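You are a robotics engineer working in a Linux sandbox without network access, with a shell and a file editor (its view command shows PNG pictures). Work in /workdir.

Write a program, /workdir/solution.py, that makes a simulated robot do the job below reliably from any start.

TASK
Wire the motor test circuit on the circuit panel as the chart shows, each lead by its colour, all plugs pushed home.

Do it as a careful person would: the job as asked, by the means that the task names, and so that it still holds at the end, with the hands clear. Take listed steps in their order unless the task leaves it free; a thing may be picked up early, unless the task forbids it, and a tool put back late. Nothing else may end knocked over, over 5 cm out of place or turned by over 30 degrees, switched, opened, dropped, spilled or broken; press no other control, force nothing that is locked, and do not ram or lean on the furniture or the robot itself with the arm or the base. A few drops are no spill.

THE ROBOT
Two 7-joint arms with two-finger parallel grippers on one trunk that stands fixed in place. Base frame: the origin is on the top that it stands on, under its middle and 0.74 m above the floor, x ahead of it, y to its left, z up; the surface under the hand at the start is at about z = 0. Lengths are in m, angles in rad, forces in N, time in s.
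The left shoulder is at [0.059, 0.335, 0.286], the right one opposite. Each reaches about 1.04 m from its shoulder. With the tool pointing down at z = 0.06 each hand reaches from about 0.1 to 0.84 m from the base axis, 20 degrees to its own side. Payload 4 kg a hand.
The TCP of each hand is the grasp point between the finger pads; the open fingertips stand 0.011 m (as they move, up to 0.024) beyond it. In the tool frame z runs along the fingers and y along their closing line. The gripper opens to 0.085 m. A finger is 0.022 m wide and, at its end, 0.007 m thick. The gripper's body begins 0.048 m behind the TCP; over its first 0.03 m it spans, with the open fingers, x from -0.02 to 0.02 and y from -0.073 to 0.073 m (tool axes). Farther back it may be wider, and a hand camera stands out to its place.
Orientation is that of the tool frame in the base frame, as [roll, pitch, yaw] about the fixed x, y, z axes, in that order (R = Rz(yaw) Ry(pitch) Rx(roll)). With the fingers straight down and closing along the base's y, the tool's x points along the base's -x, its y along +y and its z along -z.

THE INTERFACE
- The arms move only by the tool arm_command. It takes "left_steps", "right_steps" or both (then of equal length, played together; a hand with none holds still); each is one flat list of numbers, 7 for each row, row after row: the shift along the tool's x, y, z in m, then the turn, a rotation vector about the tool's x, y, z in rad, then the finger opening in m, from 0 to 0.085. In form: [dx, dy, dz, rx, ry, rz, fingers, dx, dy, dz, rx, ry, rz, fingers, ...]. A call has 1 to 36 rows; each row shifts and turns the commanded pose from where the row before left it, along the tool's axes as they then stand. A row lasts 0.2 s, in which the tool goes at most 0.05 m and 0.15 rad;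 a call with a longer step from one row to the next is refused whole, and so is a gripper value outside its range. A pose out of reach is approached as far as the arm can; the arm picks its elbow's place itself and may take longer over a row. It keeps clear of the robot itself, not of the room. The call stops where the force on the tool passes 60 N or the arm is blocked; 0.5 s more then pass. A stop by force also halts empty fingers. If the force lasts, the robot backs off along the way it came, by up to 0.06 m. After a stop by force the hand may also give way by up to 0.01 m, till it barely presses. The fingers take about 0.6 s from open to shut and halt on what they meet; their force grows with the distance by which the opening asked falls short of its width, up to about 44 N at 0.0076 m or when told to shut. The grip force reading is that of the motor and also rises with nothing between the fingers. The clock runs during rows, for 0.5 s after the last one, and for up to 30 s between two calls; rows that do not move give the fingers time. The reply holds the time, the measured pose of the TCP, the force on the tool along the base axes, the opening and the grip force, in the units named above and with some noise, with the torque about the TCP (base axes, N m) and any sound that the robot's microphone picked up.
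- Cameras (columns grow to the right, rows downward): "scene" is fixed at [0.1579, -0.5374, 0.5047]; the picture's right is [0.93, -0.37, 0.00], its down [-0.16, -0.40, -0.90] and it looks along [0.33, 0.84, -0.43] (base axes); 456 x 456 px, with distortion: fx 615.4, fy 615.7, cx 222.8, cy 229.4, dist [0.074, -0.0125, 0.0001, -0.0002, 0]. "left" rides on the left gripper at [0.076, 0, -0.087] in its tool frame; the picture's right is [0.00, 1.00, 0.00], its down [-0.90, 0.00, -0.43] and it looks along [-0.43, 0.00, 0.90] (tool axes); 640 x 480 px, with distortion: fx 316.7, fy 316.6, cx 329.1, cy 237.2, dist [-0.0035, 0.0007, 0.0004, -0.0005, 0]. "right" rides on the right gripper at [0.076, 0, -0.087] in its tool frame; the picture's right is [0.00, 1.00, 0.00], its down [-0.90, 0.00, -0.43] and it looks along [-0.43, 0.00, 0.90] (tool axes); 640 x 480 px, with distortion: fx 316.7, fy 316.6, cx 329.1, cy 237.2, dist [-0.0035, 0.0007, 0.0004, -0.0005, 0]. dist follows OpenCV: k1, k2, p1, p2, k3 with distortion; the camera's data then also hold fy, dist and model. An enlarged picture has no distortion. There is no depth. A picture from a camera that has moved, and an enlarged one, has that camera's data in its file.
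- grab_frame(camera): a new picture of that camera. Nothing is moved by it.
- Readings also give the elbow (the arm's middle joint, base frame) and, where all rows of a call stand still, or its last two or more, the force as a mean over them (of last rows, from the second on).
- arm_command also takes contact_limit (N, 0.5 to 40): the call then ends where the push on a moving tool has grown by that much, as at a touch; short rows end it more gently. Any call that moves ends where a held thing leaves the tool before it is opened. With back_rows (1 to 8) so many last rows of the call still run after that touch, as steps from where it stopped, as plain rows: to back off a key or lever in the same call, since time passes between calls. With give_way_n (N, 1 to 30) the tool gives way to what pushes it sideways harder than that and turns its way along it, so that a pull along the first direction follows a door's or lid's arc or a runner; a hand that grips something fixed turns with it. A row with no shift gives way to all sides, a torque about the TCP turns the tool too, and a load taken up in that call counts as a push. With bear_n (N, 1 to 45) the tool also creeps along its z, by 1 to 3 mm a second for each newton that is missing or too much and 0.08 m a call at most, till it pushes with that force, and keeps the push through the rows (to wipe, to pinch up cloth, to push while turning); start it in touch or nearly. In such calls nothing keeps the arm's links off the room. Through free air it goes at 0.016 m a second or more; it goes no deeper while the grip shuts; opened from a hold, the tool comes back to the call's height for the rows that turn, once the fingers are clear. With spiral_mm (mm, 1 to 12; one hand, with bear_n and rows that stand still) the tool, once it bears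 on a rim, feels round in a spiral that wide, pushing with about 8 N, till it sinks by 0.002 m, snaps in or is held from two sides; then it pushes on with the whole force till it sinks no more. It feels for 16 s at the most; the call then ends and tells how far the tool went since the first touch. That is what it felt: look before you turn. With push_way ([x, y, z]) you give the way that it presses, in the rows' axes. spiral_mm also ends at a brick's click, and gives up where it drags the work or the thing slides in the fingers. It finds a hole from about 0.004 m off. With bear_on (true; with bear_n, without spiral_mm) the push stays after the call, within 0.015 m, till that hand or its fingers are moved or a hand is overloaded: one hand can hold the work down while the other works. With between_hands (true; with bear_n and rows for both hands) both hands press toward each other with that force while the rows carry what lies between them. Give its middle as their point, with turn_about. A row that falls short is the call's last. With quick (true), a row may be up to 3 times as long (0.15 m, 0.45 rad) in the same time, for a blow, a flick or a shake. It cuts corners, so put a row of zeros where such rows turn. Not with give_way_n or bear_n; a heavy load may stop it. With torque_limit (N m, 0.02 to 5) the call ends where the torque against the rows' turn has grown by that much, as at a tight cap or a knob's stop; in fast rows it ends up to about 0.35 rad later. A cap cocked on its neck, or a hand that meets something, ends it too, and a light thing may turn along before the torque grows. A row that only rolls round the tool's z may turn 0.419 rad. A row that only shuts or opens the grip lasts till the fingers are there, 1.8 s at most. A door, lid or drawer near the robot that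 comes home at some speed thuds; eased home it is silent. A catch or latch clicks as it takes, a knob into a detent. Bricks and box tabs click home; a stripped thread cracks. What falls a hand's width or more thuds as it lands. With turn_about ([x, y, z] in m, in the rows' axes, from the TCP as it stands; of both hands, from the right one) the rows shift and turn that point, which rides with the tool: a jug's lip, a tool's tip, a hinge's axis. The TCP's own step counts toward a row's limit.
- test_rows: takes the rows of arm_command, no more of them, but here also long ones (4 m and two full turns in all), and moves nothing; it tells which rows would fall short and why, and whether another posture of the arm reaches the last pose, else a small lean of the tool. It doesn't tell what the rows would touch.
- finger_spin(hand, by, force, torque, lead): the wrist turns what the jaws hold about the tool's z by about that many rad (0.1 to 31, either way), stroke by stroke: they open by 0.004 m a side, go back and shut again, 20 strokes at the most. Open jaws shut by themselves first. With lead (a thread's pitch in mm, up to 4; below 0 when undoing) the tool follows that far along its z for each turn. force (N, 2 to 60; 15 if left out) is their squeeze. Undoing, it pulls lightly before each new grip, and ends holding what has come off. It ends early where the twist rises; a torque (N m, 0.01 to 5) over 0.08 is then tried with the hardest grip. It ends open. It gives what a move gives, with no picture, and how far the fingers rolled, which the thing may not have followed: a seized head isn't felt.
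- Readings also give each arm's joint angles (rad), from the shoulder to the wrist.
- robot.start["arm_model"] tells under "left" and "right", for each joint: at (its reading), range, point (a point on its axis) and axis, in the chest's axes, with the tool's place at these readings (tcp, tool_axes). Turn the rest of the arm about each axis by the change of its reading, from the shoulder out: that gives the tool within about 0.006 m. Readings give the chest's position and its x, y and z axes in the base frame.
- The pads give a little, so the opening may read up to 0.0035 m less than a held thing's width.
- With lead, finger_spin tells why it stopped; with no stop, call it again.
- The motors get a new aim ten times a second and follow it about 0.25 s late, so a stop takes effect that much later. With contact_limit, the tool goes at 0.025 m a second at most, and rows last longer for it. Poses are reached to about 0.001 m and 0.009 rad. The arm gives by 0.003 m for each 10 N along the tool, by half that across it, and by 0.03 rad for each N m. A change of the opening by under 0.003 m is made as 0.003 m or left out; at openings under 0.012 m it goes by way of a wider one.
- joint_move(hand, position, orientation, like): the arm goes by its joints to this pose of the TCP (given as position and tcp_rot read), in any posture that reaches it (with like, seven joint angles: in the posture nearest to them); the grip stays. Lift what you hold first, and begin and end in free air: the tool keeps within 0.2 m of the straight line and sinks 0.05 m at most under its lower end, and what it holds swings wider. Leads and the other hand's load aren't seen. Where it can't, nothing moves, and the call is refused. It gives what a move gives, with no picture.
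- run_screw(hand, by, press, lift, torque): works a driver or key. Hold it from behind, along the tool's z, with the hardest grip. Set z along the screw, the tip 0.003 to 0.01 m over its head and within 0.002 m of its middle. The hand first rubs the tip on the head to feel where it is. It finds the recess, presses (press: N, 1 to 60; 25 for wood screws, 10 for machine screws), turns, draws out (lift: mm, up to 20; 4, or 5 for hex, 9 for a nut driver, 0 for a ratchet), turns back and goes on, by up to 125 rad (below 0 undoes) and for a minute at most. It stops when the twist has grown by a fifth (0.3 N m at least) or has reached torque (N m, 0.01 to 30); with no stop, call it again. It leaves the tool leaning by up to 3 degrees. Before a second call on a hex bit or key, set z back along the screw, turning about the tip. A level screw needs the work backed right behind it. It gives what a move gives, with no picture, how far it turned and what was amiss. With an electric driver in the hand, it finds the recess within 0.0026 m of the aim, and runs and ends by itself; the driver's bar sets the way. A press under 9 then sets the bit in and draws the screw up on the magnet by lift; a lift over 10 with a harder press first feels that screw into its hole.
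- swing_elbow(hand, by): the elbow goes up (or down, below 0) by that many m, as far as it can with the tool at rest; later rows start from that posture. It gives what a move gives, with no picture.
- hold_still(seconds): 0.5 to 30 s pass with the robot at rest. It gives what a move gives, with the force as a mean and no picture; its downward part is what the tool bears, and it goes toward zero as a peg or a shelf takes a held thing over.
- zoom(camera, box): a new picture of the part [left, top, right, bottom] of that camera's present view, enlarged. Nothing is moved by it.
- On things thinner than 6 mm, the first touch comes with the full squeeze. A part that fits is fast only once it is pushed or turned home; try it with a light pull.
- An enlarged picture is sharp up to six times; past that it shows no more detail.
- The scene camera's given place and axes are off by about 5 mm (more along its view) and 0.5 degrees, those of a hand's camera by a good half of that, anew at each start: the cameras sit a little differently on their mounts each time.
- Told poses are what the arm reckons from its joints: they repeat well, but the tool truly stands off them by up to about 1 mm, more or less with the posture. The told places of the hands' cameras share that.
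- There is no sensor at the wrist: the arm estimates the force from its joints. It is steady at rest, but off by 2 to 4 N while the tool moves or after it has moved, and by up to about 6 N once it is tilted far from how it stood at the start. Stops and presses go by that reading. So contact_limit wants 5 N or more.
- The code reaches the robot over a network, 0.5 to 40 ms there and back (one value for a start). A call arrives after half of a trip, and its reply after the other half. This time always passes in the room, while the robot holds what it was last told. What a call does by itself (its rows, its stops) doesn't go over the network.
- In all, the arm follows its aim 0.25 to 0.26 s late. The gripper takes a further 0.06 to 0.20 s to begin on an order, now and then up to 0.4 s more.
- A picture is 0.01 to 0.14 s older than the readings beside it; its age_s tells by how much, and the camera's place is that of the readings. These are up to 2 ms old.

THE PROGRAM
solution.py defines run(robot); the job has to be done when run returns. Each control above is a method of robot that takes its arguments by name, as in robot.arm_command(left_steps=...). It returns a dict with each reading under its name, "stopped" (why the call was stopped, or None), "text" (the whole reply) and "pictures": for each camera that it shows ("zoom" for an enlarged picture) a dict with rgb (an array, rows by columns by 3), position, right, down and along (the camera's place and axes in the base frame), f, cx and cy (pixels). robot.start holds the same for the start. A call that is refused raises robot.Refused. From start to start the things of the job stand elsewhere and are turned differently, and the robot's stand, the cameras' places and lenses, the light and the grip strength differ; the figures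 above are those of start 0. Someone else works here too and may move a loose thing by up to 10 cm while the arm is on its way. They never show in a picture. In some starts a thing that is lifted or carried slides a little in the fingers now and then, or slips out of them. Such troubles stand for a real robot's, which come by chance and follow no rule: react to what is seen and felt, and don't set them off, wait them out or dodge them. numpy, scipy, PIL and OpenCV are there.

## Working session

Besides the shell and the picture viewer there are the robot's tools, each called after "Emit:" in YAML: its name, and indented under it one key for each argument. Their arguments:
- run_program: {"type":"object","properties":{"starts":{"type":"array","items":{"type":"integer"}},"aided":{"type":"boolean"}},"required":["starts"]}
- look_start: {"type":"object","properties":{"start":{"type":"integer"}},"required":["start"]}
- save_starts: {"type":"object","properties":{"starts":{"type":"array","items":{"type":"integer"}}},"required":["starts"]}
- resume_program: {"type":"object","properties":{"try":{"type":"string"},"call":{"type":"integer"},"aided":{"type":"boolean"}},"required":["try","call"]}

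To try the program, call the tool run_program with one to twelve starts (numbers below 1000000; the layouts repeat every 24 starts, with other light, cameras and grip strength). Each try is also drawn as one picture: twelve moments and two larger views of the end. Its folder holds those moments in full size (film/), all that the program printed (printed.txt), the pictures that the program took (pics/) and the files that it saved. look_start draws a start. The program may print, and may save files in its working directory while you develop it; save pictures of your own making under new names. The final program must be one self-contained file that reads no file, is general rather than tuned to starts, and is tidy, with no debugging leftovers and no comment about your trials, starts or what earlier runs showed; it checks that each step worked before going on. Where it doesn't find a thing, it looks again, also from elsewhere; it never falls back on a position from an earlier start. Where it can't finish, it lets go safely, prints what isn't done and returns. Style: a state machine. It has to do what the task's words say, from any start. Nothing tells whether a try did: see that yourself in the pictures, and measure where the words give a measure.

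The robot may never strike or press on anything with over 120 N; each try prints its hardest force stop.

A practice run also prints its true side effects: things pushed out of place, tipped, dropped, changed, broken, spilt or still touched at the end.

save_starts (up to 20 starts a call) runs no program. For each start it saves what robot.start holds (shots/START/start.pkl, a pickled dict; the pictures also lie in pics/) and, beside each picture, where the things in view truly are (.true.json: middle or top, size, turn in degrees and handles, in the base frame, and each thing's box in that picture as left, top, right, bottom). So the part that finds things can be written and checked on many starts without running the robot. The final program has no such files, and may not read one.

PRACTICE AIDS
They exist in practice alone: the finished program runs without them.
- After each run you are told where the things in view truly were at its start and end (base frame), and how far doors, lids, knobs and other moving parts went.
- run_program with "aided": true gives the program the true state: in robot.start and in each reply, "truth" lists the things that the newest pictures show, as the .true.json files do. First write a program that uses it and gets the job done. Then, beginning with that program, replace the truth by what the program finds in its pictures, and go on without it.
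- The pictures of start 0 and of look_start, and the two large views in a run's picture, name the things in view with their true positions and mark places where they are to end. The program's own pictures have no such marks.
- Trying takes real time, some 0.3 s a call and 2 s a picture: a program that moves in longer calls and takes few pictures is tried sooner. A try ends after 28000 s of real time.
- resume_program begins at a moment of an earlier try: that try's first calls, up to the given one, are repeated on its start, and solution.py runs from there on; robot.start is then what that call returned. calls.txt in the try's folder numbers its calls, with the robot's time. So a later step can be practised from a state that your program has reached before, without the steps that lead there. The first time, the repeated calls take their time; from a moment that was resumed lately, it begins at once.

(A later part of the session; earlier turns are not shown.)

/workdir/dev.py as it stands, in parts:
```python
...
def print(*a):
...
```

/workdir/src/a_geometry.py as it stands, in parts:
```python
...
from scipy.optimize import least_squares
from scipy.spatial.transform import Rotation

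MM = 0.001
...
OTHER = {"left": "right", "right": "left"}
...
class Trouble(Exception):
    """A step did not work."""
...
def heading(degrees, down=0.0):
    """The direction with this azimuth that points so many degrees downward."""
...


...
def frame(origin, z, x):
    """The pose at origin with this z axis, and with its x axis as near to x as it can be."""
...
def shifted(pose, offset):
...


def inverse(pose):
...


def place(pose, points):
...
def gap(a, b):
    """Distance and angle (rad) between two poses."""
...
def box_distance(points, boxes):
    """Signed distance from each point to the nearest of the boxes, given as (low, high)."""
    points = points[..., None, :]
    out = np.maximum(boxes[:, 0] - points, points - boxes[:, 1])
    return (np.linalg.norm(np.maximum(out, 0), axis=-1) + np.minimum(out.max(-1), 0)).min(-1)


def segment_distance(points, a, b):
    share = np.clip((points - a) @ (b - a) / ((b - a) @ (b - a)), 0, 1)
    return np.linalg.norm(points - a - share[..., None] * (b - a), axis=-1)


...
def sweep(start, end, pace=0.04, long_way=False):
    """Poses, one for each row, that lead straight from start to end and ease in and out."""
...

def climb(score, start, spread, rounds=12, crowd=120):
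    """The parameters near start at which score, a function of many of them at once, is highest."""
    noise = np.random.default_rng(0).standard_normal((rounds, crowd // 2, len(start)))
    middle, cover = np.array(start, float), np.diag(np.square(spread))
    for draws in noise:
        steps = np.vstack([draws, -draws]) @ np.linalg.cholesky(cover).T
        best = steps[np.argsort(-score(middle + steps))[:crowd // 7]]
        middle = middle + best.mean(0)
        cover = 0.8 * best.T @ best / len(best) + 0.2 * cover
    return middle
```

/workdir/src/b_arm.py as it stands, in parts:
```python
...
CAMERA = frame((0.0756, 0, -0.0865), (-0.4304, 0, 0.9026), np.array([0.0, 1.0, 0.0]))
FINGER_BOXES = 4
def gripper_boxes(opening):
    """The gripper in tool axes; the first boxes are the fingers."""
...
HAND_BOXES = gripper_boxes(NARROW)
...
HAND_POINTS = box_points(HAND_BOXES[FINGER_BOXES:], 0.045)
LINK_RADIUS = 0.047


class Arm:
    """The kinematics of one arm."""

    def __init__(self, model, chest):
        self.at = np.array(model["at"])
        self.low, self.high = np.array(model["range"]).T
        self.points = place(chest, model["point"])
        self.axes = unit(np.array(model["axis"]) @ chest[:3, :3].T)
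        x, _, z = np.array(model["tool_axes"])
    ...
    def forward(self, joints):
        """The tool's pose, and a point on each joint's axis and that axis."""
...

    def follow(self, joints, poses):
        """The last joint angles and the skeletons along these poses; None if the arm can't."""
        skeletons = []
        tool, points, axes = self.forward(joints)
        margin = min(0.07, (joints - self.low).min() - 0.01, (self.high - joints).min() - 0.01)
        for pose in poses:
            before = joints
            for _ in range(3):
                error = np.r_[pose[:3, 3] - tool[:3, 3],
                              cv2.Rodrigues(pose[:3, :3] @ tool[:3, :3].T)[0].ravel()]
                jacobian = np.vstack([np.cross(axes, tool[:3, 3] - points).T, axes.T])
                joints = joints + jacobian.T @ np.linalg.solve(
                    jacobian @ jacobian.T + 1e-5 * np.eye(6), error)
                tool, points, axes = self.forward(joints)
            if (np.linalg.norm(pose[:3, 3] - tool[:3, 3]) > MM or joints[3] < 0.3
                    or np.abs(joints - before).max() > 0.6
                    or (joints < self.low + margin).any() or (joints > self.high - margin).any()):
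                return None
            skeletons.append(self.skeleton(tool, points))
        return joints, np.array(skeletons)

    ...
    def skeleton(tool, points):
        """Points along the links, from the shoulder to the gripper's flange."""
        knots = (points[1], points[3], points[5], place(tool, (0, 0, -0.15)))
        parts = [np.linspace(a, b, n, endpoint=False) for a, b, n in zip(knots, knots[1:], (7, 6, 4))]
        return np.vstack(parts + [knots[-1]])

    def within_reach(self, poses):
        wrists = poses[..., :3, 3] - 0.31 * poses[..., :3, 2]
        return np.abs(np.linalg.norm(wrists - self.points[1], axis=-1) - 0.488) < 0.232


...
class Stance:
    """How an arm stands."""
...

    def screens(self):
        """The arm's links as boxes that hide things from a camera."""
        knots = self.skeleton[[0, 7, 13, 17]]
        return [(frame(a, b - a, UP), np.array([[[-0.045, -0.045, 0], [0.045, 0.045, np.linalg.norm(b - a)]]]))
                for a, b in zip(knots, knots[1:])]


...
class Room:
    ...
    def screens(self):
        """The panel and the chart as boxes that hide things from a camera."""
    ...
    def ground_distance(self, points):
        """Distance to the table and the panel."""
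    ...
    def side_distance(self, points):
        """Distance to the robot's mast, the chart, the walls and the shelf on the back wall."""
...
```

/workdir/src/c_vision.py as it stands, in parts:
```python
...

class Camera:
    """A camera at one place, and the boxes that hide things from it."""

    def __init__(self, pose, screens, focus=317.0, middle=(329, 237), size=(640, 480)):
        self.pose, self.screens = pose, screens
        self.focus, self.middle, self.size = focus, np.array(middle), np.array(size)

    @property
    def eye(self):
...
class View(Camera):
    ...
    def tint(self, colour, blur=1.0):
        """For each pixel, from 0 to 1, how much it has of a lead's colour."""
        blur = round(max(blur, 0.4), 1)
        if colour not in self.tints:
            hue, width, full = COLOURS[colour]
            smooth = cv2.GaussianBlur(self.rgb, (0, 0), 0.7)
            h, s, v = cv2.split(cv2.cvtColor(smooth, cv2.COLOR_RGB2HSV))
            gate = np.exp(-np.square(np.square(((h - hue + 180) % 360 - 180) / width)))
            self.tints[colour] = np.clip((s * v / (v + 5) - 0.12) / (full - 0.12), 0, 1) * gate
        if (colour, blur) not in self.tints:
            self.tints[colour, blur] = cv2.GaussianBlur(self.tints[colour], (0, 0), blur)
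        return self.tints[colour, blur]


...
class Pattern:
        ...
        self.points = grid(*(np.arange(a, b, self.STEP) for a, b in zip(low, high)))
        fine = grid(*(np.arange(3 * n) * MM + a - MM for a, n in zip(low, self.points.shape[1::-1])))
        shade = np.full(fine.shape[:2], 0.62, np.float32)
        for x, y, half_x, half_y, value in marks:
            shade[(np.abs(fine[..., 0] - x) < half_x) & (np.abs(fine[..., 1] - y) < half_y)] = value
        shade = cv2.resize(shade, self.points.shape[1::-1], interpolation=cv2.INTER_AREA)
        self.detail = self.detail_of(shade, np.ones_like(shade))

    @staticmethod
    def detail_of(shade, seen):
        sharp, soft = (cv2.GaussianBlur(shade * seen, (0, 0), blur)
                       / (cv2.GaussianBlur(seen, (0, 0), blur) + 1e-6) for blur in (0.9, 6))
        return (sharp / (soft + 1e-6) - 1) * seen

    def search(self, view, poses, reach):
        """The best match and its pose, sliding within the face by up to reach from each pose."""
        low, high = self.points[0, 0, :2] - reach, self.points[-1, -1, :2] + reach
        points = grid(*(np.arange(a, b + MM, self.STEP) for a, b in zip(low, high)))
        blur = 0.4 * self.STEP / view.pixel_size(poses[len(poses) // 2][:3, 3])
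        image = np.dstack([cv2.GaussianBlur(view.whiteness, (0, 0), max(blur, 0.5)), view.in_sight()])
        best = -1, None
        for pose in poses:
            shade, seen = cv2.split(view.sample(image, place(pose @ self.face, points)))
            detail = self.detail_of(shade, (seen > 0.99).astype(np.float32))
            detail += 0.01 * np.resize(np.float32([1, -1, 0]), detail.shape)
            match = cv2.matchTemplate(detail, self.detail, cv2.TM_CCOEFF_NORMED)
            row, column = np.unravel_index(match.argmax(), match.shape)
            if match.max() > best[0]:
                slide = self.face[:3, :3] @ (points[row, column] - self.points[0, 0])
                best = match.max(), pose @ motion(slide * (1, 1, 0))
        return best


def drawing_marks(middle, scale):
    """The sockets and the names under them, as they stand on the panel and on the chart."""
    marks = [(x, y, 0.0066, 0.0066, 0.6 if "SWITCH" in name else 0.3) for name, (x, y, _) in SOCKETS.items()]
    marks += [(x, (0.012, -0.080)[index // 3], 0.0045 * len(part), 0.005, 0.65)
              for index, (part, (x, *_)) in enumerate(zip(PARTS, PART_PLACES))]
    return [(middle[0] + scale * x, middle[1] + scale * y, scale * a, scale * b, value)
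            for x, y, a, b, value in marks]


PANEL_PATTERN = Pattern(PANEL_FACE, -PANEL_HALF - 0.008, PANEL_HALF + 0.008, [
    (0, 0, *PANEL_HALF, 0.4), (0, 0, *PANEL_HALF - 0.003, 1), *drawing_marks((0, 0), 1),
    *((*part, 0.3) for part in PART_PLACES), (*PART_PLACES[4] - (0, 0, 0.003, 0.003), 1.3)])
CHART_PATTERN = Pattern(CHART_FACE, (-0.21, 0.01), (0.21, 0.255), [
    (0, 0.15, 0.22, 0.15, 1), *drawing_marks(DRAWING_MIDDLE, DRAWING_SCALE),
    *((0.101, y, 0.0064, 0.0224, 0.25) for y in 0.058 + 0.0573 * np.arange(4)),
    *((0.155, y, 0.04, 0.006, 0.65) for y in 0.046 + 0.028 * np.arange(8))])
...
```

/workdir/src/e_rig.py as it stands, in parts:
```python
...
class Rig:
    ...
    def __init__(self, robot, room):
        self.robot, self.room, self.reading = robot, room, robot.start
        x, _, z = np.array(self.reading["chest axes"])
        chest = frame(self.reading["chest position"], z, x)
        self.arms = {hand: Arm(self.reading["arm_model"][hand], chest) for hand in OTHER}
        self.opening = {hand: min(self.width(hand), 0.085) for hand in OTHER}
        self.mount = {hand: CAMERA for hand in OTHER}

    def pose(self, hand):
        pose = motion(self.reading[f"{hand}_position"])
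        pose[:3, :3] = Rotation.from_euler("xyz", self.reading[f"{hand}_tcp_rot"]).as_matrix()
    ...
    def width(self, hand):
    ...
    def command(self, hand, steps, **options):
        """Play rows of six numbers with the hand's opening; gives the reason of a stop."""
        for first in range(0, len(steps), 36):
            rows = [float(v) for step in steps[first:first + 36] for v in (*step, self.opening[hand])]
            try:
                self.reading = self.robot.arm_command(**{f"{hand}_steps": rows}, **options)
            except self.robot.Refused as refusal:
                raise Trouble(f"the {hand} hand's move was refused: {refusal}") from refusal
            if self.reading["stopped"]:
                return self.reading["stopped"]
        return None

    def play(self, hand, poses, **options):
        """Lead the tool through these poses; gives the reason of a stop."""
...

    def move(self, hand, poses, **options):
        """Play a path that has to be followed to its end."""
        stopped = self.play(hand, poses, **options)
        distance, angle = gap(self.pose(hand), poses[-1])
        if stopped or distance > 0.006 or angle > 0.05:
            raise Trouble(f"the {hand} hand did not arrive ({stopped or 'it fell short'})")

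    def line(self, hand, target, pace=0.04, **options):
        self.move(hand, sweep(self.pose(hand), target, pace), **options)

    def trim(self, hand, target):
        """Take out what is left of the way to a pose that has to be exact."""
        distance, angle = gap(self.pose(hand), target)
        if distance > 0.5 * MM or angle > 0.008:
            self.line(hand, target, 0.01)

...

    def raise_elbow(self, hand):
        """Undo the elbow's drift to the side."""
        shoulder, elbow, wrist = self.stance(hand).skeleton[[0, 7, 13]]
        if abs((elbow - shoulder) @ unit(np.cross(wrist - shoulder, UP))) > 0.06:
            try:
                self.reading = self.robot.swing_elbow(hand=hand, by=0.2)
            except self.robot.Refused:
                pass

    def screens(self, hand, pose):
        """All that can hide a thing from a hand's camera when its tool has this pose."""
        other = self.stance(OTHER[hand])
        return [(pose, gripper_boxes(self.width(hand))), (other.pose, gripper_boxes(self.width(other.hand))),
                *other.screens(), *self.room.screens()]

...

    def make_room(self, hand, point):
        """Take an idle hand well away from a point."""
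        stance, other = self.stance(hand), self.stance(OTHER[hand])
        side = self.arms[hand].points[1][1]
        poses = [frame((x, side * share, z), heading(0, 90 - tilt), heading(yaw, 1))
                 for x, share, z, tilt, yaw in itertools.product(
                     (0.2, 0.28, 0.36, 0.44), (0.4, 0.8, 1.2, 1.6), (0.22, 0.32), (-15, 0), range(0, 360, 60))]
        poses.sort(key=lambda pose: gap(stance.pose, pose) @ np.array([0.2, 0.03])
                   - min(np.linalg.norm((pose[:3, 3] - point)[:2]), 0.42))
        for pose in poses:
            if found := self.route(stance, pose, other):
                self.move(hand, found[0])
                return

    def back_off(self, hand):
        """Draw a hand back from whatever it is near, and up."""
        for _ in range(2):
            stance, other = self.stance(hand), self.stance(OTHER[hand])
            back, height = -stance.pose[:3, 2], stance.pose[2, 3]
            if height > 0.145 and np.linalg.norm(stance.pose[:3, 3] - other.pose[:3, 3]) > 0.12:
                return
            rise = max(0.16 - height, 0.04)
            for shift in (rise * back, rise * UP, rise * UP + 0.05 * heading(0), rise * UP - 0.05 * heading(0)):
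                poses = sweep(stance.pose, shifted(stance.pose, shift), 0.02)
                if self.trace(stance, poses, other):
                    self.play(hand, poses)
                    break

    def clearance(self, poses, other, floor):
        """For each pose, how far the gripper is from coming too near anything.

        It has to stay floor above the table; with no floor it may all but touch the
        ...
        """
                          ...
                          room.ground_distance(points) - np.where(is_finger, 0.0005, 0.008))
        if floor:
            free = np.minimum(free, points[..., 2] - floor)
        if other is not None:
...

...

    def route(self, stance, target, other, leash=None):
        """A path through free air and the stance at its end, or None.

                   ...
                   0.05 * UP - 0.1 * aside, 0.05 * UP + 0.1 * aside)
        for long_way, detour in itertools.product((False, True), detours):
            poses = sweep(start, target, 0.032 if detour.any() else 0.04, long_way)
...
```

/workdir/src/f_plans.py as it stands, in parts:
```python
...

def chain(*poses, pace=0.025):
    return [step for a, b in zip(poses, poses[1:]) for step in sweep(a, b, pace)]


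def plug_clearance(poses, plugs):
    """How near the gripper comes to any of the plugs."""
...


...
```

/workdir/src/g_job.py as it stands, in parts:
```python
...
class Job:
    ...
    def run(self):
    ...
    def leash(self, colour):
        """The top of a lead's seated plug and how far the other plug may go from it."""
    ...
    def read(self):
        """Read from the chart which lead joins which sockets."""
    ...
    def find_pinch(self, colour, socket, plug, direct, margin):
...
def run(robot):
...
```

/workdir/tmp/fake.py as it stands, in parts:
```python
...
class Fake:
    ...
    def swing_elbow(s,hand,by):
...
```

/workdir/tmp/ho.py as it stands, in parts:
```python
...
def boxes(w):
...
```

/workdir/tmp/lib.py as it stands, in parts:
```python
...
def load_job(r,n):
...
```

```bash
cd /workdir; python - <<'E'
def edit(f,*pairs):
    s=open(f).read()
    for a,b in zip(pairs[::2],pairs[1::2]):
        if isinstance(a,tuple):
            i=s.index(a[0]); j=s.index(a[1],i) if a[1] else len(s); s=s[:i]+b+s[j:]
        else:
            assert s.count(a)==1,(f,a,s.count(a)); s=s.replace(a,b)
    open(f,'w').write(s)
open('tmp/ed.py','w').write('''def edit(f,*pairs):
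    f=__import__('glob').glob('/workdir/src/'+f+'*')[0] if len(f)==1 else f
    s=open(f).read()
    for a,b in zip(pairs[::2],pairs[1::2]):
        if isinstance(a,tuple):
            i=s.index(a[0]); j=s.index(a[1],i) if a[1] else len(s); s=s[:i]+b+s[j:]
        else:
            assert s.count(a)==1,(f,a,s.count(a)); s=s.replace(a,b)
    open(f,'w').write(s)
''')
E
python - <<'E'
exec(open('/workdir/tmp/ed.py').read())
edit('b',
'LINK_RADIUS = 0.047\n','''# The arm's thickness at the points of its skeleton; the elbow and the wrist stand out.
LINK_RADII = MM * np.array([50, 47, 47, 47, 47, 47, 55, 75, 55, 47, 47, 47, 50, 62, 50, 42, 42, 42])
''',
('    def follow(','    @staticmethod'),'''    @staticmethod
    def jacobian(tool, points, axes):
        arms = tool[:3, 3] - points
        sway = axes[:, [1, 2, 0]] * arms[:, [2, 0, 1]] - axes[:, [2, 0, 1]] * arms[:, [1, 2, 0]]
        return np.hstack([sway, axes]).T

    def follow(self, joints, poses, strict=True):
        """The last joint angles and the skeletons along these poses; None if the arm can't.

        Unless strict, only the last pose has to be reached.
        """
        skeletons = []
        tool, points, axes = self.forward(joints)
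        margin = min(0.07, (joints - self.low).min() - 0.01, (self.high - joints).min() - 0.01)
        for pose in poses:
            before = joints
            for _ in range(2 + (pose is poses[-1])):
                error = np.concatenate([pose[:3, 3] - tool[:3, 3],
                                        cv2.Rodrigues(pose[:3, :3] @ tool[:3, :3].T)[0].ravel()])
                jacobian = self.jacobian(tool, points, axes)
                joints = joints + jacobian.T @ np.linalg.solve(jacobian @ jacobian.T + 1e-5 * np.eye(6), error)
                tool, points, axes = self.forward(joints)
            if (strict or pose is poses[-1]) and (
                    np.linalg.norm(pose[:3, 3] - tool[:3, 3]) > MM or joints[3] < 0.3
                    or strict and np.abs(joints - before).max() > 0.6
                    or (joints < self.low + margin).any() or (joints > self.high - margin).any()):
                return None
            skeletons.append(self.skeleton(tool, points))
        return joints, np.array(skeletons)

    def swing(self, joints):
        """The skeletons while the elbow goes up as far as it can with the tool at rest."""
        rest, skeletons = self.forward(joints)[0], []
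        for _ in range(40):
            tool, points, axes = self.forward(joints)
            idle = np.linalg.svd(self.jacobian(tool, points, axes))[2][-1]
            rise = np.cross(axes[:3], points[3] - points[:3])[:, 2] @ idle[:3]
            if abs(rise) < 0.012 or not (followed := self.follow(joints + 0.08 * np.sign(rise) * idle, [rest])):
                break
            joints = followed[0]
            if (joints < self.low + 0.1).any() or (joints > self.high - 0.1).any():
                break
            skeletons.append(followed[1][0])
        return np.array(skeletons)

''',
('''        knots = (points[1], points[3], points[5], place(tool, (0, 0, -0.15)))''','    def within_reach'),
'''        return SKELETON @ np.array([points[1], points[3], points[5], tool[:3, 3] - 0.15 * tool[:3, 2]])

''',
'''class Arm:''','''SKELETON = np.column_stack([np.interp(np.arange(18), (0, 7, 13, 17), knot) for knot in np.eye(4)])


class Arm:''')
s=open('/workdir/src/b_arm.py').read().replace("42, 42, 42])\n\n\nSKELETON","42, 42, 42])\nSKELETON"); open('/workdir/src/b_arm.py','w').write(s)
edit('c',
'''            self.tints[colour] = np.clip(''','''            full *= 0.55 if self.focus > CLOSE_UP else 1
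            self.tints[colour] = np.clip(''',
'''class Camera:''','''CLOSE_UP = 1000


class Camera:''')
s=open('/workdir/src/c_vision.py').read().replace("0.6)}\n\n\nCLOSE_UP","0.6)}\n# From this focal length on, the gloss on a plug is larger than the picture's blur.\nCLOSE_UP"); open('/workdir/src/c_vision.py','w').write(s)
edit('e',
'''        self.mount = {hand: CAMERA for hand in OTHER}
''','''        self.mount = {hand: CAMERA for hand in OTHER}
        self.caution = 0.02
        self.snapped = False
''',
'''            if self.reading["stopped"]:
''','''            self.snapped |= any(line.startswith("heard") and "snap" in line
                                for line in self.reading["text"].splitlines())
            if self.reading["stopped"]:
''',
('    def move(','    def line('),'''    def move(self, hand, poses, **options):
        """Play a path that has to be followed to its end; a blocked arm goes back a little."""
        path = [self.pose(hand), *poses]
        stopped = self.play(hand, poses, **options)
        misses = [gap(self.pose(hand), pose) @ np.array([1, 0.2]) for pose in path]
        if stopped and "blocked" in stopped:
            self.caution += 0.015
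            self.play(hand, chain(self.pose(hand), *path[max(np.argmin(misses) - 1, 0)::-1][:4]))
        elif not stopped and 0.004 < misses[-1] < 0.02:
            stopped = self.play(hand, poses[-1:], **options)
        distance, angle = gap(self.pose(hand), poses[-1])
        if stopped or distance > 0.006 or angle > 0.05:
            raise Trouble(f"the {hand} hand did not arrive ({stopped or 'it fell short'})")

''',
('    def raise_elbow','    def screens'),'''    def raise_elbow(self, hand):
        """Undo the elbow's drift to the side, as far as there is room."""
        stance = self.stance(hand)
        skeletons = self.arms[hand].swing(stance.joints)
        if len(skeletons):
            free = self.link_clearance(skeletons, self.stance(OTHER[hand])) > 0.01
            rise = skeletons[np.logical_and.accumulate(free), 7, 2] - stance.skeleton[7, 2]
            if len(rise) and rise[-1] > 0.012:
                try:
                    self.reading = self.robot.swing_elbow(hand=hand, by=float(rise[-1]))
                except self.robot.Refused:
                    return

''',
'''        return [(pose, gripper_boxes(self.width(hand))), (other.pose, gripper_boxes(self.width(other.hand))),
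                *other.screens(), *self.room.screens()]''','''        return [(pose, gripper_boxes(self.width(hand) + 0.003)), *other.screens(),
                (other.pose, gripper_boxes(self.width(other.hand) + 0.003)), *self.room.screens()]''',
('    def make_room','    def back_off'),'''    def way_out(self, hand, point):
        """The path that takes an idle hand well away from a point and the stance at its end, or None."""
        stance, other = self.stance(hand), self.stance(OTHER[hand])
        side = self.arms[hand].points[1][1]
        poses = np.array([
            frame((x, side * share, z), heading(0, 90 - tilt), heading(yaw, 1))
            for x, share, z, tilt, yaw in itertools.product(
                (0.2, 0.28, 0.36, 0.44, 0.52), (0.4, 0.8, 1.0, 1.3, 1.6), (0.22, 0.32, 0.42), (-15, 0),
                range(0, 360, 90))])
        poses = poses[self.arms[hand].within_reach(poses)]
        poses = poses[self.clearance(poses, other, 0.11) > 0]
        for pose in sorted(poses, key=lambda pose: gap(stance.pose, pose) @ np.array([0.2, 0.03])
                           - min(np.linalg.norm((pose[:3, 3] - point) * (1, 1, 0.4)), 0.45))[:120]:
            if found := self.route(stance, pose, other):
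                return found
        return None

    def make_room(self, hand, point):
        if found := self.way_out(hand, point):
            self.move(hand, found[0])

''',
('        if floor:\n','    def route('),'''        for arm in self.arms.values():
            free = np.minimum(free, segment_distance(points, arm.points[1] * (1, 1, 0), arm.points[1]) - 0.08)
        if floor:
            free = np.minimum(free, points[..., 2] - floor)
        free = free.min(1)
        if other is not None:
            near = np.linalg.norm(poses[:, None, :3, 3] - other.skeleton, axis=-1).min(1) < 0.36
            if near.any():
                points = points[near]
                links = cdist(points.reshape(-1, 3), other.skeleton) - LINK_RADII - 0.015
                body = box_distance(place(inverse(other.pose), points), HAND_BOXES[FINGER_BOXES:])
                free[near] = np.min([free[near], links.reshape(len(points), -1).min(1),
                                     body.min(1) - (0.02 if floor else 0.002)], axis=0)
        return free

    def link_clearance(self, skeletons, other):
        """For each skeleton, how far the arm is from coming too near anything."""
        links = skeletons[:, 2:]
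        free = np.minimum(self.room.side_distance(links), self.room.ground_distance(links)) - self.caution
        if other is not None:
            reach = np.linalg.norm(links[:, :, None] - other.skeleton, axis=-1) - LINK_RADII
            body = box_distance(place(inverse(other.pose), links), HAND_BOXES)
            free = np.min([free, reach.min(-1) - 0.015, body - 0.012], axis=0)
        return (free - LINK_RADII[2:]).min(1)

    def trace(self, stance, poses, other, floor=None):
        """How the arm stands after these poses, or None if it can't follow them safely."""
        def too_near(free):
            return free[-1] < 0 or free.min() < min(free[0] - MM, 0)

        arm = self.arms[stance.hand]
        if not arm.within_reach(np.array(poses[1:] or poses)).all():
            return None
        if too_near(self.clearance([stance.pose, *poses], other, floor)):
            return None
        if not (followed := arm.follow(stance.joints, poses)):
            return None
        joints, skeletons = followed
        if too_near(self.link_clearance(np.concatenate([stance.skeleton[None], skeletons]), other)):
            return None
        return Stance(stance.hand, joints, poses[-1], skeletons[-1])

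''',
('        for long_way, detour in itertools',''),'''        for long_way in (False, True):
            rough = sweep(start, target, 0.04, long_way)[::-3][::-1]
            ending = self.arms[stance.hand].follow(stance.joints, rough, strict=False)
            if not ending or self.link_clearance(ending[1][-1:], other) < -0.005:
                continue
            for detour in detours:
                poses = sweep(start, target, 0.032 if detour.any() else 0.04, long_way)
                if detour.any():
                    bulge = np.minimum(1.3 * np.sin(np.linspace(0, np.pi, len(poses) + 1)[1:]), 1)
                    poses = [shifted(pose, share * detour) for pose, share in zip(poses, bulge)]
                places = np.array([start, *poses])[:, :3, 3]
                if np.linalg.norm(np.diff(places, axis=0), axis=1).max() > 0.049:
                    continue
                if leash:
                    reach = np.linalg.norm(places - leash[0], axis=1)
                    if reach.max() > max(leash[1], reach[0], reach[-1]) + MM:
                        continue
                if end := self.trace(stance, poses, other, floor):
                    return poses, end
        return None
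''')
edit('a','from scipy.spatial.transform','from scipy.spatial.distance import cdist\nfrom scipy.spatial.transform',
'def climb(','''def chain(*poses, pace=0.025):
    return [step for a, b in zip(poses, poses[1:]) for step in sweep(a, b, pace)]


def climb(''',
('    points = points[..., None, :]\n','def segment_distance'),'''    x, y, z = (np.abs(points[..., axis, None] - boxes[:, :, axis].mean(1)) - np.ptp(boxes[:, :, axis], axis=1) / 2
               for axis in range(3))
    outside = np.sqrt(np.maximum(x, 0) ** 2 + np.maximum(y, 0) ** 2 + np.maximum(z, 0) ** 2)
    return (outside + np.minimum(np.maximum(np.maximum(x, y), z), 0)).min(-1)


''')
edit('f',('def chain(','def plug_clearance'),'')
E
cat > tmp/t7.py <<'E'
exec(open('/workdir/tmp/lib.py').read())
import cProfile,pstats
job=load_job('012:0',32); e=job.errand
cProfile.run("print(job.find_pinch(e.colour,e.socket,job.loose['green'][0],True,MM),job.find_pinch(e.colour,e.socket,job.loose['green'][1],True,MM))",'tmp/prof')
pstats.Stats('tmp/prof').sort_stats('cumtime').print_stats(14)
E
export OMP_NUM_THREADS=1 OPENBLAS_NUM_THREADS=1; python tmp/t7.py | cut -c1-150 | grep -v '^$' | tail -19
```

```text
Sat Dec 26 13:00:12 2026    tmp/prof
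         1507338 function calls (1507328 primitive calls) in 2.519 seconds
   Ordered by: cumulative time
   List reduced from 282 to 14 due to restriction <14>
   ncalls  tottime  percall  cumtime  percall filename:lineno(function)
        1    0.000    0.000    2.519    2.519 {built-in method builtins.exec}
        1    0.000    0.000    2.519    2.519 <string>:1(<module>)
        2    0.001    0.001    2.519    1.260 <string>:1589(find_pinch)
        2    0.077    0.039    2.479    1.240 <string>:1304(meeting)
      312    0.014    0.000    1.948    0.006 <string>:1109(route)
       24    0.003    0.000    1.440    0.060 <string>:1274(insertion)
      662    0.166    0.000    1.244    0.002 <string>:246(follow)
      188    0.003    0.000    0.689    0.004 <string>:1092(trace)
      524    0.055    0.000    0.500    0.001 <string>:1054(clearance)
    12610    0.360    0.000    0.483    0.000 <string>:228(forward)
      738    0.067    0.000    0.280    0.000 <string>:149(sweep)
     1516    0.064    0.000    0.247    0.000 <string>:118(box_distance)
    11944    0.147    0.000    0.213    0.000 <string>:240(jacobian)
      890    0.025    0.000    0.209    0.000 <string>:350(side_distance)
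```

```bash
cd /workdir; ls; wc -l src/*.py dev.py; cat build.sh; cat src/a_geometry.py src/b_arm.py
```

```text
build.sh
dev.py
exp1.py
exp2.py
exp3.py
exp4.py
exp5.py
exp6.py
exp7.py
exp8.py
lib0.py
pics
runs
shots
solution.py
src
start0
tmp
  181 src/a_geometry.py
  179 src/b_arm.py
  300 src/c_vision.py
  197 src/d_plugs.py
  276 src/e_rig.py
  227 src/f_plans.py
  423 src/g_job.py
   81 dev.py
 1864 total
#!/bin/bash
# build.sh [dev]
cd /workdir; python - "$@" <<'P'
import glob,sys
s='\n\n\n'.join(open(f).read().strip('\n') for f in sorted(glob.glob('src/*.py')))+'\n'
for extra in sys.argv[1:]: s+=open(extra+'.py').read()
open('solution.py','w').write(s); compile(s,'solution.py','exec'); print(s.count('\n'),'lines')
P
"""Wire the motor test circuit as the chart shows.

A plug lies flat but has to go in upright, so one hand picks it up by the front of
its sleeve, and the other takes it over from behind and pushes it into its socket.
"""
import heapq
import itertools
from dataclasses import dataclass, field

import cv2
import numpy as np
from scipy.optimize import least_squares
from scipy.spatial.distance import cdist
from scipy.spatial.transform import Rotation

MM = 0.001
UP = np.array([0.0, 0.0, 1.0])
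OTHER = {"left": "right", "right": "left"}

# The panel, in its own axes: x to its right, y to its far edge, z up from the table.
PANEL_HALF = np.array([0.136, 0.099])
FACE = 0.040
PARTS = ("BATTERY", "SWITCH", "LAMP", "BUZZER", "METER", "MOTOR")
SOCKETS = {
    f"{part} {('12' if part == 'SWITCH' else '+-')[pole]}": np.array(
        [0.0861 * (index % 3 - 1) + 0.034 * (pole - 0.5), (0.031, -0.061)[index // 3], FACE])
    for index, part in enumerate(PARTS) for pole in (0, 1)}
COLLAR = 0.0075
# Middle and half size of the part that belongs to each pair of sockets.
PART_PLACES = MM * np.array([(-86, 68, 30, 17), (0, 68, 16, 10), (86, 68, 8, 8),
                             (-86, -24, 13, 13), (0, -24, 27, 18), (86, -24, 17, 17)])

# The chart is a leaning card with a drawing of the panel; its origin is under its middle.
CHART_WIDTH, CHART_LENGTH, CHART_SLOPE = 0.42, 0.30, np.radians(62)
DRAWING_MIDDLE, DRAWING_SCALE = np.array([-0.0592, 0.1442, 0]), 1.106

PIN, PLUG_BODY, SLEEVE = 0.016, 0.035, 0.011
FINGERTIP = 0.024


class Trouble(Exception):
    """A step did not work."""


# ---------------------------------------------------------------- geometry

def unit(vector):
    return vector / np.linalg.norm(vector, axis=-1, keepdims=True)


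def heading(degrees, down=0.0):
    """The direction with this azimuth that points so many degrees downward."""
    a, b = np.radians(degrees), np.radians(down)
    return np.array([np.cos(a) * np.cos(b), np.sin(a) * np.cos(b), -np.sin(b)])


def azimuth(vector):
    return np.degrees(np.arctan2(vector[1], vector[0]))


def angle_between(a, b):
    return np.degrees(np.arccos(np.clip(unit(a) @ unit(b), -1, 1)))


def rotate(vector, axis, degrees):
    return Rotation.from_rotvec(np.radians(degrees) * axis).apply(vector)


def across(vector, axis):
    """The direction at right angles to axis that is nearest to vector."""
    return unit(vector - axis * (axis @ vector) + 1e-9)


def frame(origin, z, x):
    """The pose at origin with this z axis, and with its x axis as near to x as it can be."""
    z = unit(np.asarray(z, float))
    x = across(x, z)
    pose = np.eye(4)
    pose[:3] = np.column_stack([x, np.cross(z, x), z, origin])
    return pose


def motion(shift=(0, 0, 0), turn=(0, 0, 0)):
    pose = np.eye(4)
    pose[:3, :3] = cv2.Rodrigues(np.asarray(turn, float))[0]
    pose[:3, 3] = shift
    return pose


def on_table(x, y, yaw):
    return motion((x, y, 0), (0, 0, yaw))


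def shifted(pose, offset):
    moved = pose.copy()
    moved[:3, 3] += offset
    return moved


def inverse(pose):
    return np.linalg.inv(pose)


def place(pose, points):
    return np.asarray(points) @ pose[:3, :3].T + pose[:3, 3]


def turn_of(matrix):
    return Rotation.from_matrix(matrix).as_rotvec()


def gap(a, b):
    """Distance and angle (rad) between two poses."""
    cosine = (np.trace(a[:3, :3].T @ b[:3, :3]) - 1) / 2
    return np.linalg.norm(a[:3, 3] - b[:3, 3]), np.arccos(np.clip(cosine, -1, 1))


def box_distance(points, boxes):
    """Signed distance from each point to the nearest of the boxes, given as (low, high)."""
    x, y, z = (np.abs(points[..., axis, None] - boxes[:, :, axis].mean(1)) - np.ptp(boxes[:, :, axis], axis=1) / 2
               for axis in range(3))
    outside = np.sqrt(np.maximum(x, 0) ** 2 + np.maximum(y, 0) ** 2 + np.maximum(z, 0) ** 2)
    return (outside + np.minimum(np.maximum(np.maximum(x, y), z), 0)).min(-1)


def segment_distance(points, a, b):
    share = np.clip((points - a) @ (b - a) / ((b - a) @ (b - a)), 0, 1)
    return np.linalg.norm(points - a - share[..., None] * (b - a), axis=-1)


def box_points(boxes, spacing):
    """Points along the edges of the boxes."""
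    found = []
    for low, high in boxes:
        counts = np.ceil((high - low) / spacing).astype(int) + 1
        grid = np.stack(np.meshgrid(*map(np.linspace, low, high, counts)), -1).reshape(-1, 3)
        found.append(grid[(np.isclose(grid, low) | np.isclose(grid, high)).sum(1) >= 2])
    return np.vstack(found)


def tilt_and_yaw(pose):
    """A tool's orientation as a tilt from straight down, and a yaw before that tilt."""
    z = pose[:3, 2]
    axis = np.cross(-UP, z)
    tilt = axis * np.arctan2(np.linalg.norm(axis), -z[2]) / max(np.linalg.norm(axis), 1e-9)
    return tilt, np.radians(azimuth(Rotation.from_rotvec(-tilt).apply(pose[:3, 0])))


def sweep(start, end, pace=0.04, long_way=False):
    """Poses, one for each row, that lead straight from start to end and ease in and out."""
    (tilt0, yaw0), (tilt1, yaw1) = tilt_and_yaw(start), tilt_and_yaw(end)
    yaw = (yaw1 - yaw0 + np.pi) % (2 * np.pi) - np.pi
    if long_way:
        yaw -= np.copysign(2 * np.pi, yaw)
    rows = max(gap(start, end)[0] / pace, np.hypot(yaw, np.linalg.norm(tilt1 - tilt0)) / 0.125)
    steps = np.r_[0.5, np.ones(int(rows)), 0.5] if rows > 1 else np.ones(1)
    share = (np.cumsum(steps) / steps.sum())[:, None]
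    turns = (Rotation.from_rotvec(tilt0 + share * (tilt1 - tilt0))
             * Rotation.from_rotvec((yaw0 + share * yaw) * UP))
    poses = np.tile(np.eye(4), (len(share), 1, 1))
    poses[:, :3, :3] = turns.as_matrix() @ np.diag([1.0, -1.0, -1.0])
    poses[:, :3, 3] = start[:3, 3] + share * (end[:3, 3] - start[:3, 3])
    return list(poses)


def chain(*poses, pace=0.025):
    return [step for a, b in zip(poses, poses[1:]) for step in sweep(a, b, pace)]


def climb(score, start, spread, rounds=12, crowd=120):
    """The parameters near start at which score, a function of many of them at once, is highest."""
    noise = np.random.default_rng(0).standard_normal((rounds, crowd // 2, len(start)))
    middle, cover = np.array(start, float), np.diag(np.square(spread))
    for draws in noise:
        steps = np.vstack([draws, -draws]) @ np.linalg.cholesky(cover).T
        best = steps[np.argsort(-score(middle + steps))[:crowd // 7]]
        middle = middle + best.mean(0)
        cover = 0.8 * best.T @ best / len(best) + 0.2 * cover
    return middle


# ---------------------------------------------------------------- the robot's body and the room

CAMERA = frame((0.0756, 0, -0.0865), (-0.4304, 0, 0.9026), np.array([0.0, 1.0, 0.0]))
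FINGER_BOXES = 4


def gripper_boxes(opening):
    """The gripper in tool axes; the first boxes are the fingers."""
    half, spread = opening / 2 / MM, 0.13 * (opening / MM - 11)
    boxes = [((-x, min(side * (half + inner), side * (half + outer)), back),
              (x, max(side * (half + inner), side * (half + outer)), front))
             for x, inner, outer, back, front in
             ((11, 0, 7, -13.5, 24), (8, 7, 14, -13.5, 18), (14, 0, 30, -35, -13.5))
             for side in (-1, 1)]
    boxes += [((-17, -53 - spread, -50), (17, 53 + spread, -35)),
              ((-17, -63 - spread, -75), (17, 63 + spread, -50)),
              ((-20, -43, -100), (20, 43, -48)), ((-38, -38, -170), (38, 38, -100)),
              ((-53, -17, -118), (-30, 17, -82)), ((61, -14, -114), (97, 14, -82)),
              ((30, -45, -163), (76, 45, -133))]
    return np.array(boxes) * MM


NARROW = 0.021
HAND_BOXES = gripper_boxes(NARROW)
FINGER_POINTS = box_points(HAND_BOXES[:FINGER_BOXES], 0.011)
HAND_POINTS = box_points(HAND_BOXES[FINGER_BOXES:], 0.045)
# The arm's thickness at the points of its skeleton; the elbow and the wrist stand out.
LINK_RADII = MM * np.array([50, 47, 47, 47, 47, 47, 55, 75, 55, 47, 47, 47, 50, 62, 50, 42, 42, 42])
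SKELETON = np.column_stack([np.interp(np.arange(18), (0, 7, 13, 17), knot) for knot in np.eye(4)])


class Arm:
    """The kinematics of one arm."""

    def __init__(self, model, chest):
        self.at = np.array(model["at"])
        self.low, self.high = np.array(model["range"]).T
        self.points = place(chest, model["point"])
        self.axes = unit(np.array(model["axis"]) @ chest[:3, :3].T)
        x, _, z = np.array(model["tool_axes"])
        self.tool = chest @ frame(model["tcp"], z, x)
        self.skew = np.cross(self.axes[:, None], -np.eye(3))
        self.skew_twice = self.skew @ self.skew

    def forward(self, joints):
        """The tool's pose, and a point on each joint's axis and that axis."""
        change = (joints - self.at)[:, None, None]
        links = np.tile(np.eye(4), (8, 1, 1))
        links[1:, :3, :3] += np.sin(change) * self.skew + (1 - np.cos(change)) * self.skew_twice
        links[1:, :3, 3] = self.points - (links[1:, :3, :3] @ self.points[..., None])[..., 0]
        for index in range(2, 8):
            links[index] = links[index - 1] @ links[index]
        turns = links[:7, :3, :3]
        points = (turns @ self.points[..., None])[..., 0] + links[:7, :3, 3]
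        return links[7] @ self.tool, points, (turns @ self.axes[..., None])[..., 0]

    @staticmethod
    def jacobian(tool, points, axes):
        arms = tool[:3, 3] - points
        sway = axes[:, [1, 2, 0]] * arms[:, [2, 0, 1]] - axes[:, [2, 0, 1]] * arms[:, [1, 2, 0]]
        return np.hstack([sway, axes]).T

    def follow(self, joints, poses, strict=True):
        """The last joint angles and the skeletons along these poses; None if the arm can't.

        Unless strict, only the last pose has to be reached.
        """
        skeletons = []
        tool, points, axes = self.forward(joints)
        margin = min(0.07, (joints - self.low).min() - 0.01, (self.high - joints).min() - 0.01)
        for pose in poses:
            before = joints
            for _ in range(2 + (pose is poses[-1])):
                error = np.concatenate([pose[:3, 3] - tool[:3, 3],
                                        cv2.Rodrigues(pose[:3, :3] @ tool[:3, :3].T)[0].ravel()])
                jacobian = self.jacobian(tool, points, axes)
                joints = joints + jacobian.T @ np.linalg.solve(jacobian @ jacobian.T + 1e-5 * np.eye(6), error)
                tool, points, axes = self.forward(joints)
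            if (strict or pose is poses[-1]) and (
                    np.linalg.norm(pose[:3, 3] - tool[:3, 3]) > MM or joints[3] < 0.3
                    or strict and np.abs(joints - before).max() > 0.6
                    or (joints < self.low + margin).any() or (joints > self.high - margin).any()):
                return None
            skeletons.append(self.skeleton(tool, points))
        return joints, np.array(skeletons)

    def swing(self, joints):
        """The skeletons while the elbow goes up as far as it can with the tool at rest."""
        rest, skeletons = self.forward(joints)[0], []
        for _ in range(40):
            tool, points, axes = self.forward(joints)
            idle = np.linalg.svd(self.jacobian(tool, points, axes))[2][-1]
            rise = np.cross(axes[:3], points[3] - points[:3])[:, 2] @ idle[:3]
            if abs(rise) < 0.012 or not (followed := self.follow(joints + 0.08 * np.sign(rise) * idle, [rest])):
                break
            joints = followed[0]
            if (joints < self.low + 0.1).any() or (joints > self.high - 0.1).any():
                break
            skeletons.append(followed[1][0])
        return np.array(skeletons)

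    @staticmethod
    def skeleton(tool, points):
        """Points along the links, from the shoulder to the gripper's flange."""
        return SKELETON @ np.array([points[1], points[3], points[5], tool[:3, 3] - 0.15 * tool[:3, 2]])

    def within_reach(self, poses):
        wrists = poses[..., :3, 3] - 0.31 * poses[..., :3, 2]
        return np.abs(np.linalg.norm(wrists - self.points[1], axis=-1) - 0.488) < 0.232


@dataclass
class Stance:
    """How an arm stands."""
    hand: str
    joints: np.ndarray
    pose: np.ndarray
    skeleton: np.ndarray

    def screens(self):
        """The arm's links as boxes that hide things from a camera."""
        knots = self.skeleton[[0, 7, 13, 17]]
        return [(frame(a, b - a, UP), np.array([[[-0.045, -0.045, 0], [0.045, 0.045, np.linalg.norm(b - a)]]]))
                for a, b in zip(knots, knots[1:])]


PANEL_BOX = np.array([[[*-PANEL_HALF, -0.1], [*PANEL_HALF, FACE]]])
PART_BOXES = np.array([[(x - a, y - b, 0), (x + a, y + b, FACE + 0.016)] for x, y, a, b in PART_PLACES])
CHART_FACE = motion(turn=(CHART_SLOPE, 0, 0))
PANEL_FACE = motion(FACE * UP)


@dataclass
class Room:
    """What is known of the things that the robot has to keep clear of."""
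    panel: np.ndarray = None
    chart: np.ndarray = None
    walls: dict = field(default_factory=dict)

    def socket(self, name):
        return place(self.panel, SOCKETS[name])

    def screens(self):
        """The panel and the chart as boxes that hide things from a camera."""
        boxes = ((self.panel, np.eye(4), PANEL_BOX - 0.002 * UP),
                 (self.chart, CHART_FACE, np.array([[[-0.21, 0, -0.01], [0.21, CHART_LENGTH, -0.002]]])))
        return [(pose @ face, box) for pose, face, box in boxes if pose is not None]

    def wall_distance(self, name, points):
        normal, offset = self.walls[name]
        return offset - points @ normal

    def ground_distance(self, points):
        """Distance to the table and the panel."""
        distance = points[..., 2]
        if self.panel is not None and distance.min() < 0.14:
            local = place(inverse(self.panel), points)
            distance = np.minimum(distance, box_distance(local, PANEL_BOX))
            distance = np.minimum(distance, box_distance(local, PART_BOXES) - 0.003)
        return distance

    def chart_distance(self, points):
        local = place(inverse(self.chart @ CHART_FACE), points)
        above = points[..., 2] - CHART_LENGTH * np.sin(CHART_SLOPE)
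        return np.max([local[..., 2], np.abs(local[..., 0]) - CHART_WIDTH / 2, above], axis=0)

    def side_distance(self, points):
        """Distance to the robot's mast, the chart, the walls and the shelf on the back wall."""
        distances = [segment_distance(points, np.zeros(3), np.array([-0.13, 0, 1.0])) - 0.06]
        distances += [self.wall_distance(name, points) for name in self.walls]
        if self.chart is not None:
            distances.append(self.chart_distance(points))
        if len(self.walls) == 2:
            beyond = np.array([self.wall_distance("back", points) - 0.31, 0.63 - points[..., 2],
                               0.52 - self.wall_distance("left", points)])
            distances.append(np.linalg.norm(np.maximum(beyond, 0), axis=0) + np.minimum(beyond.max(0), 0))
        return np.min(distances, axis=0)
```

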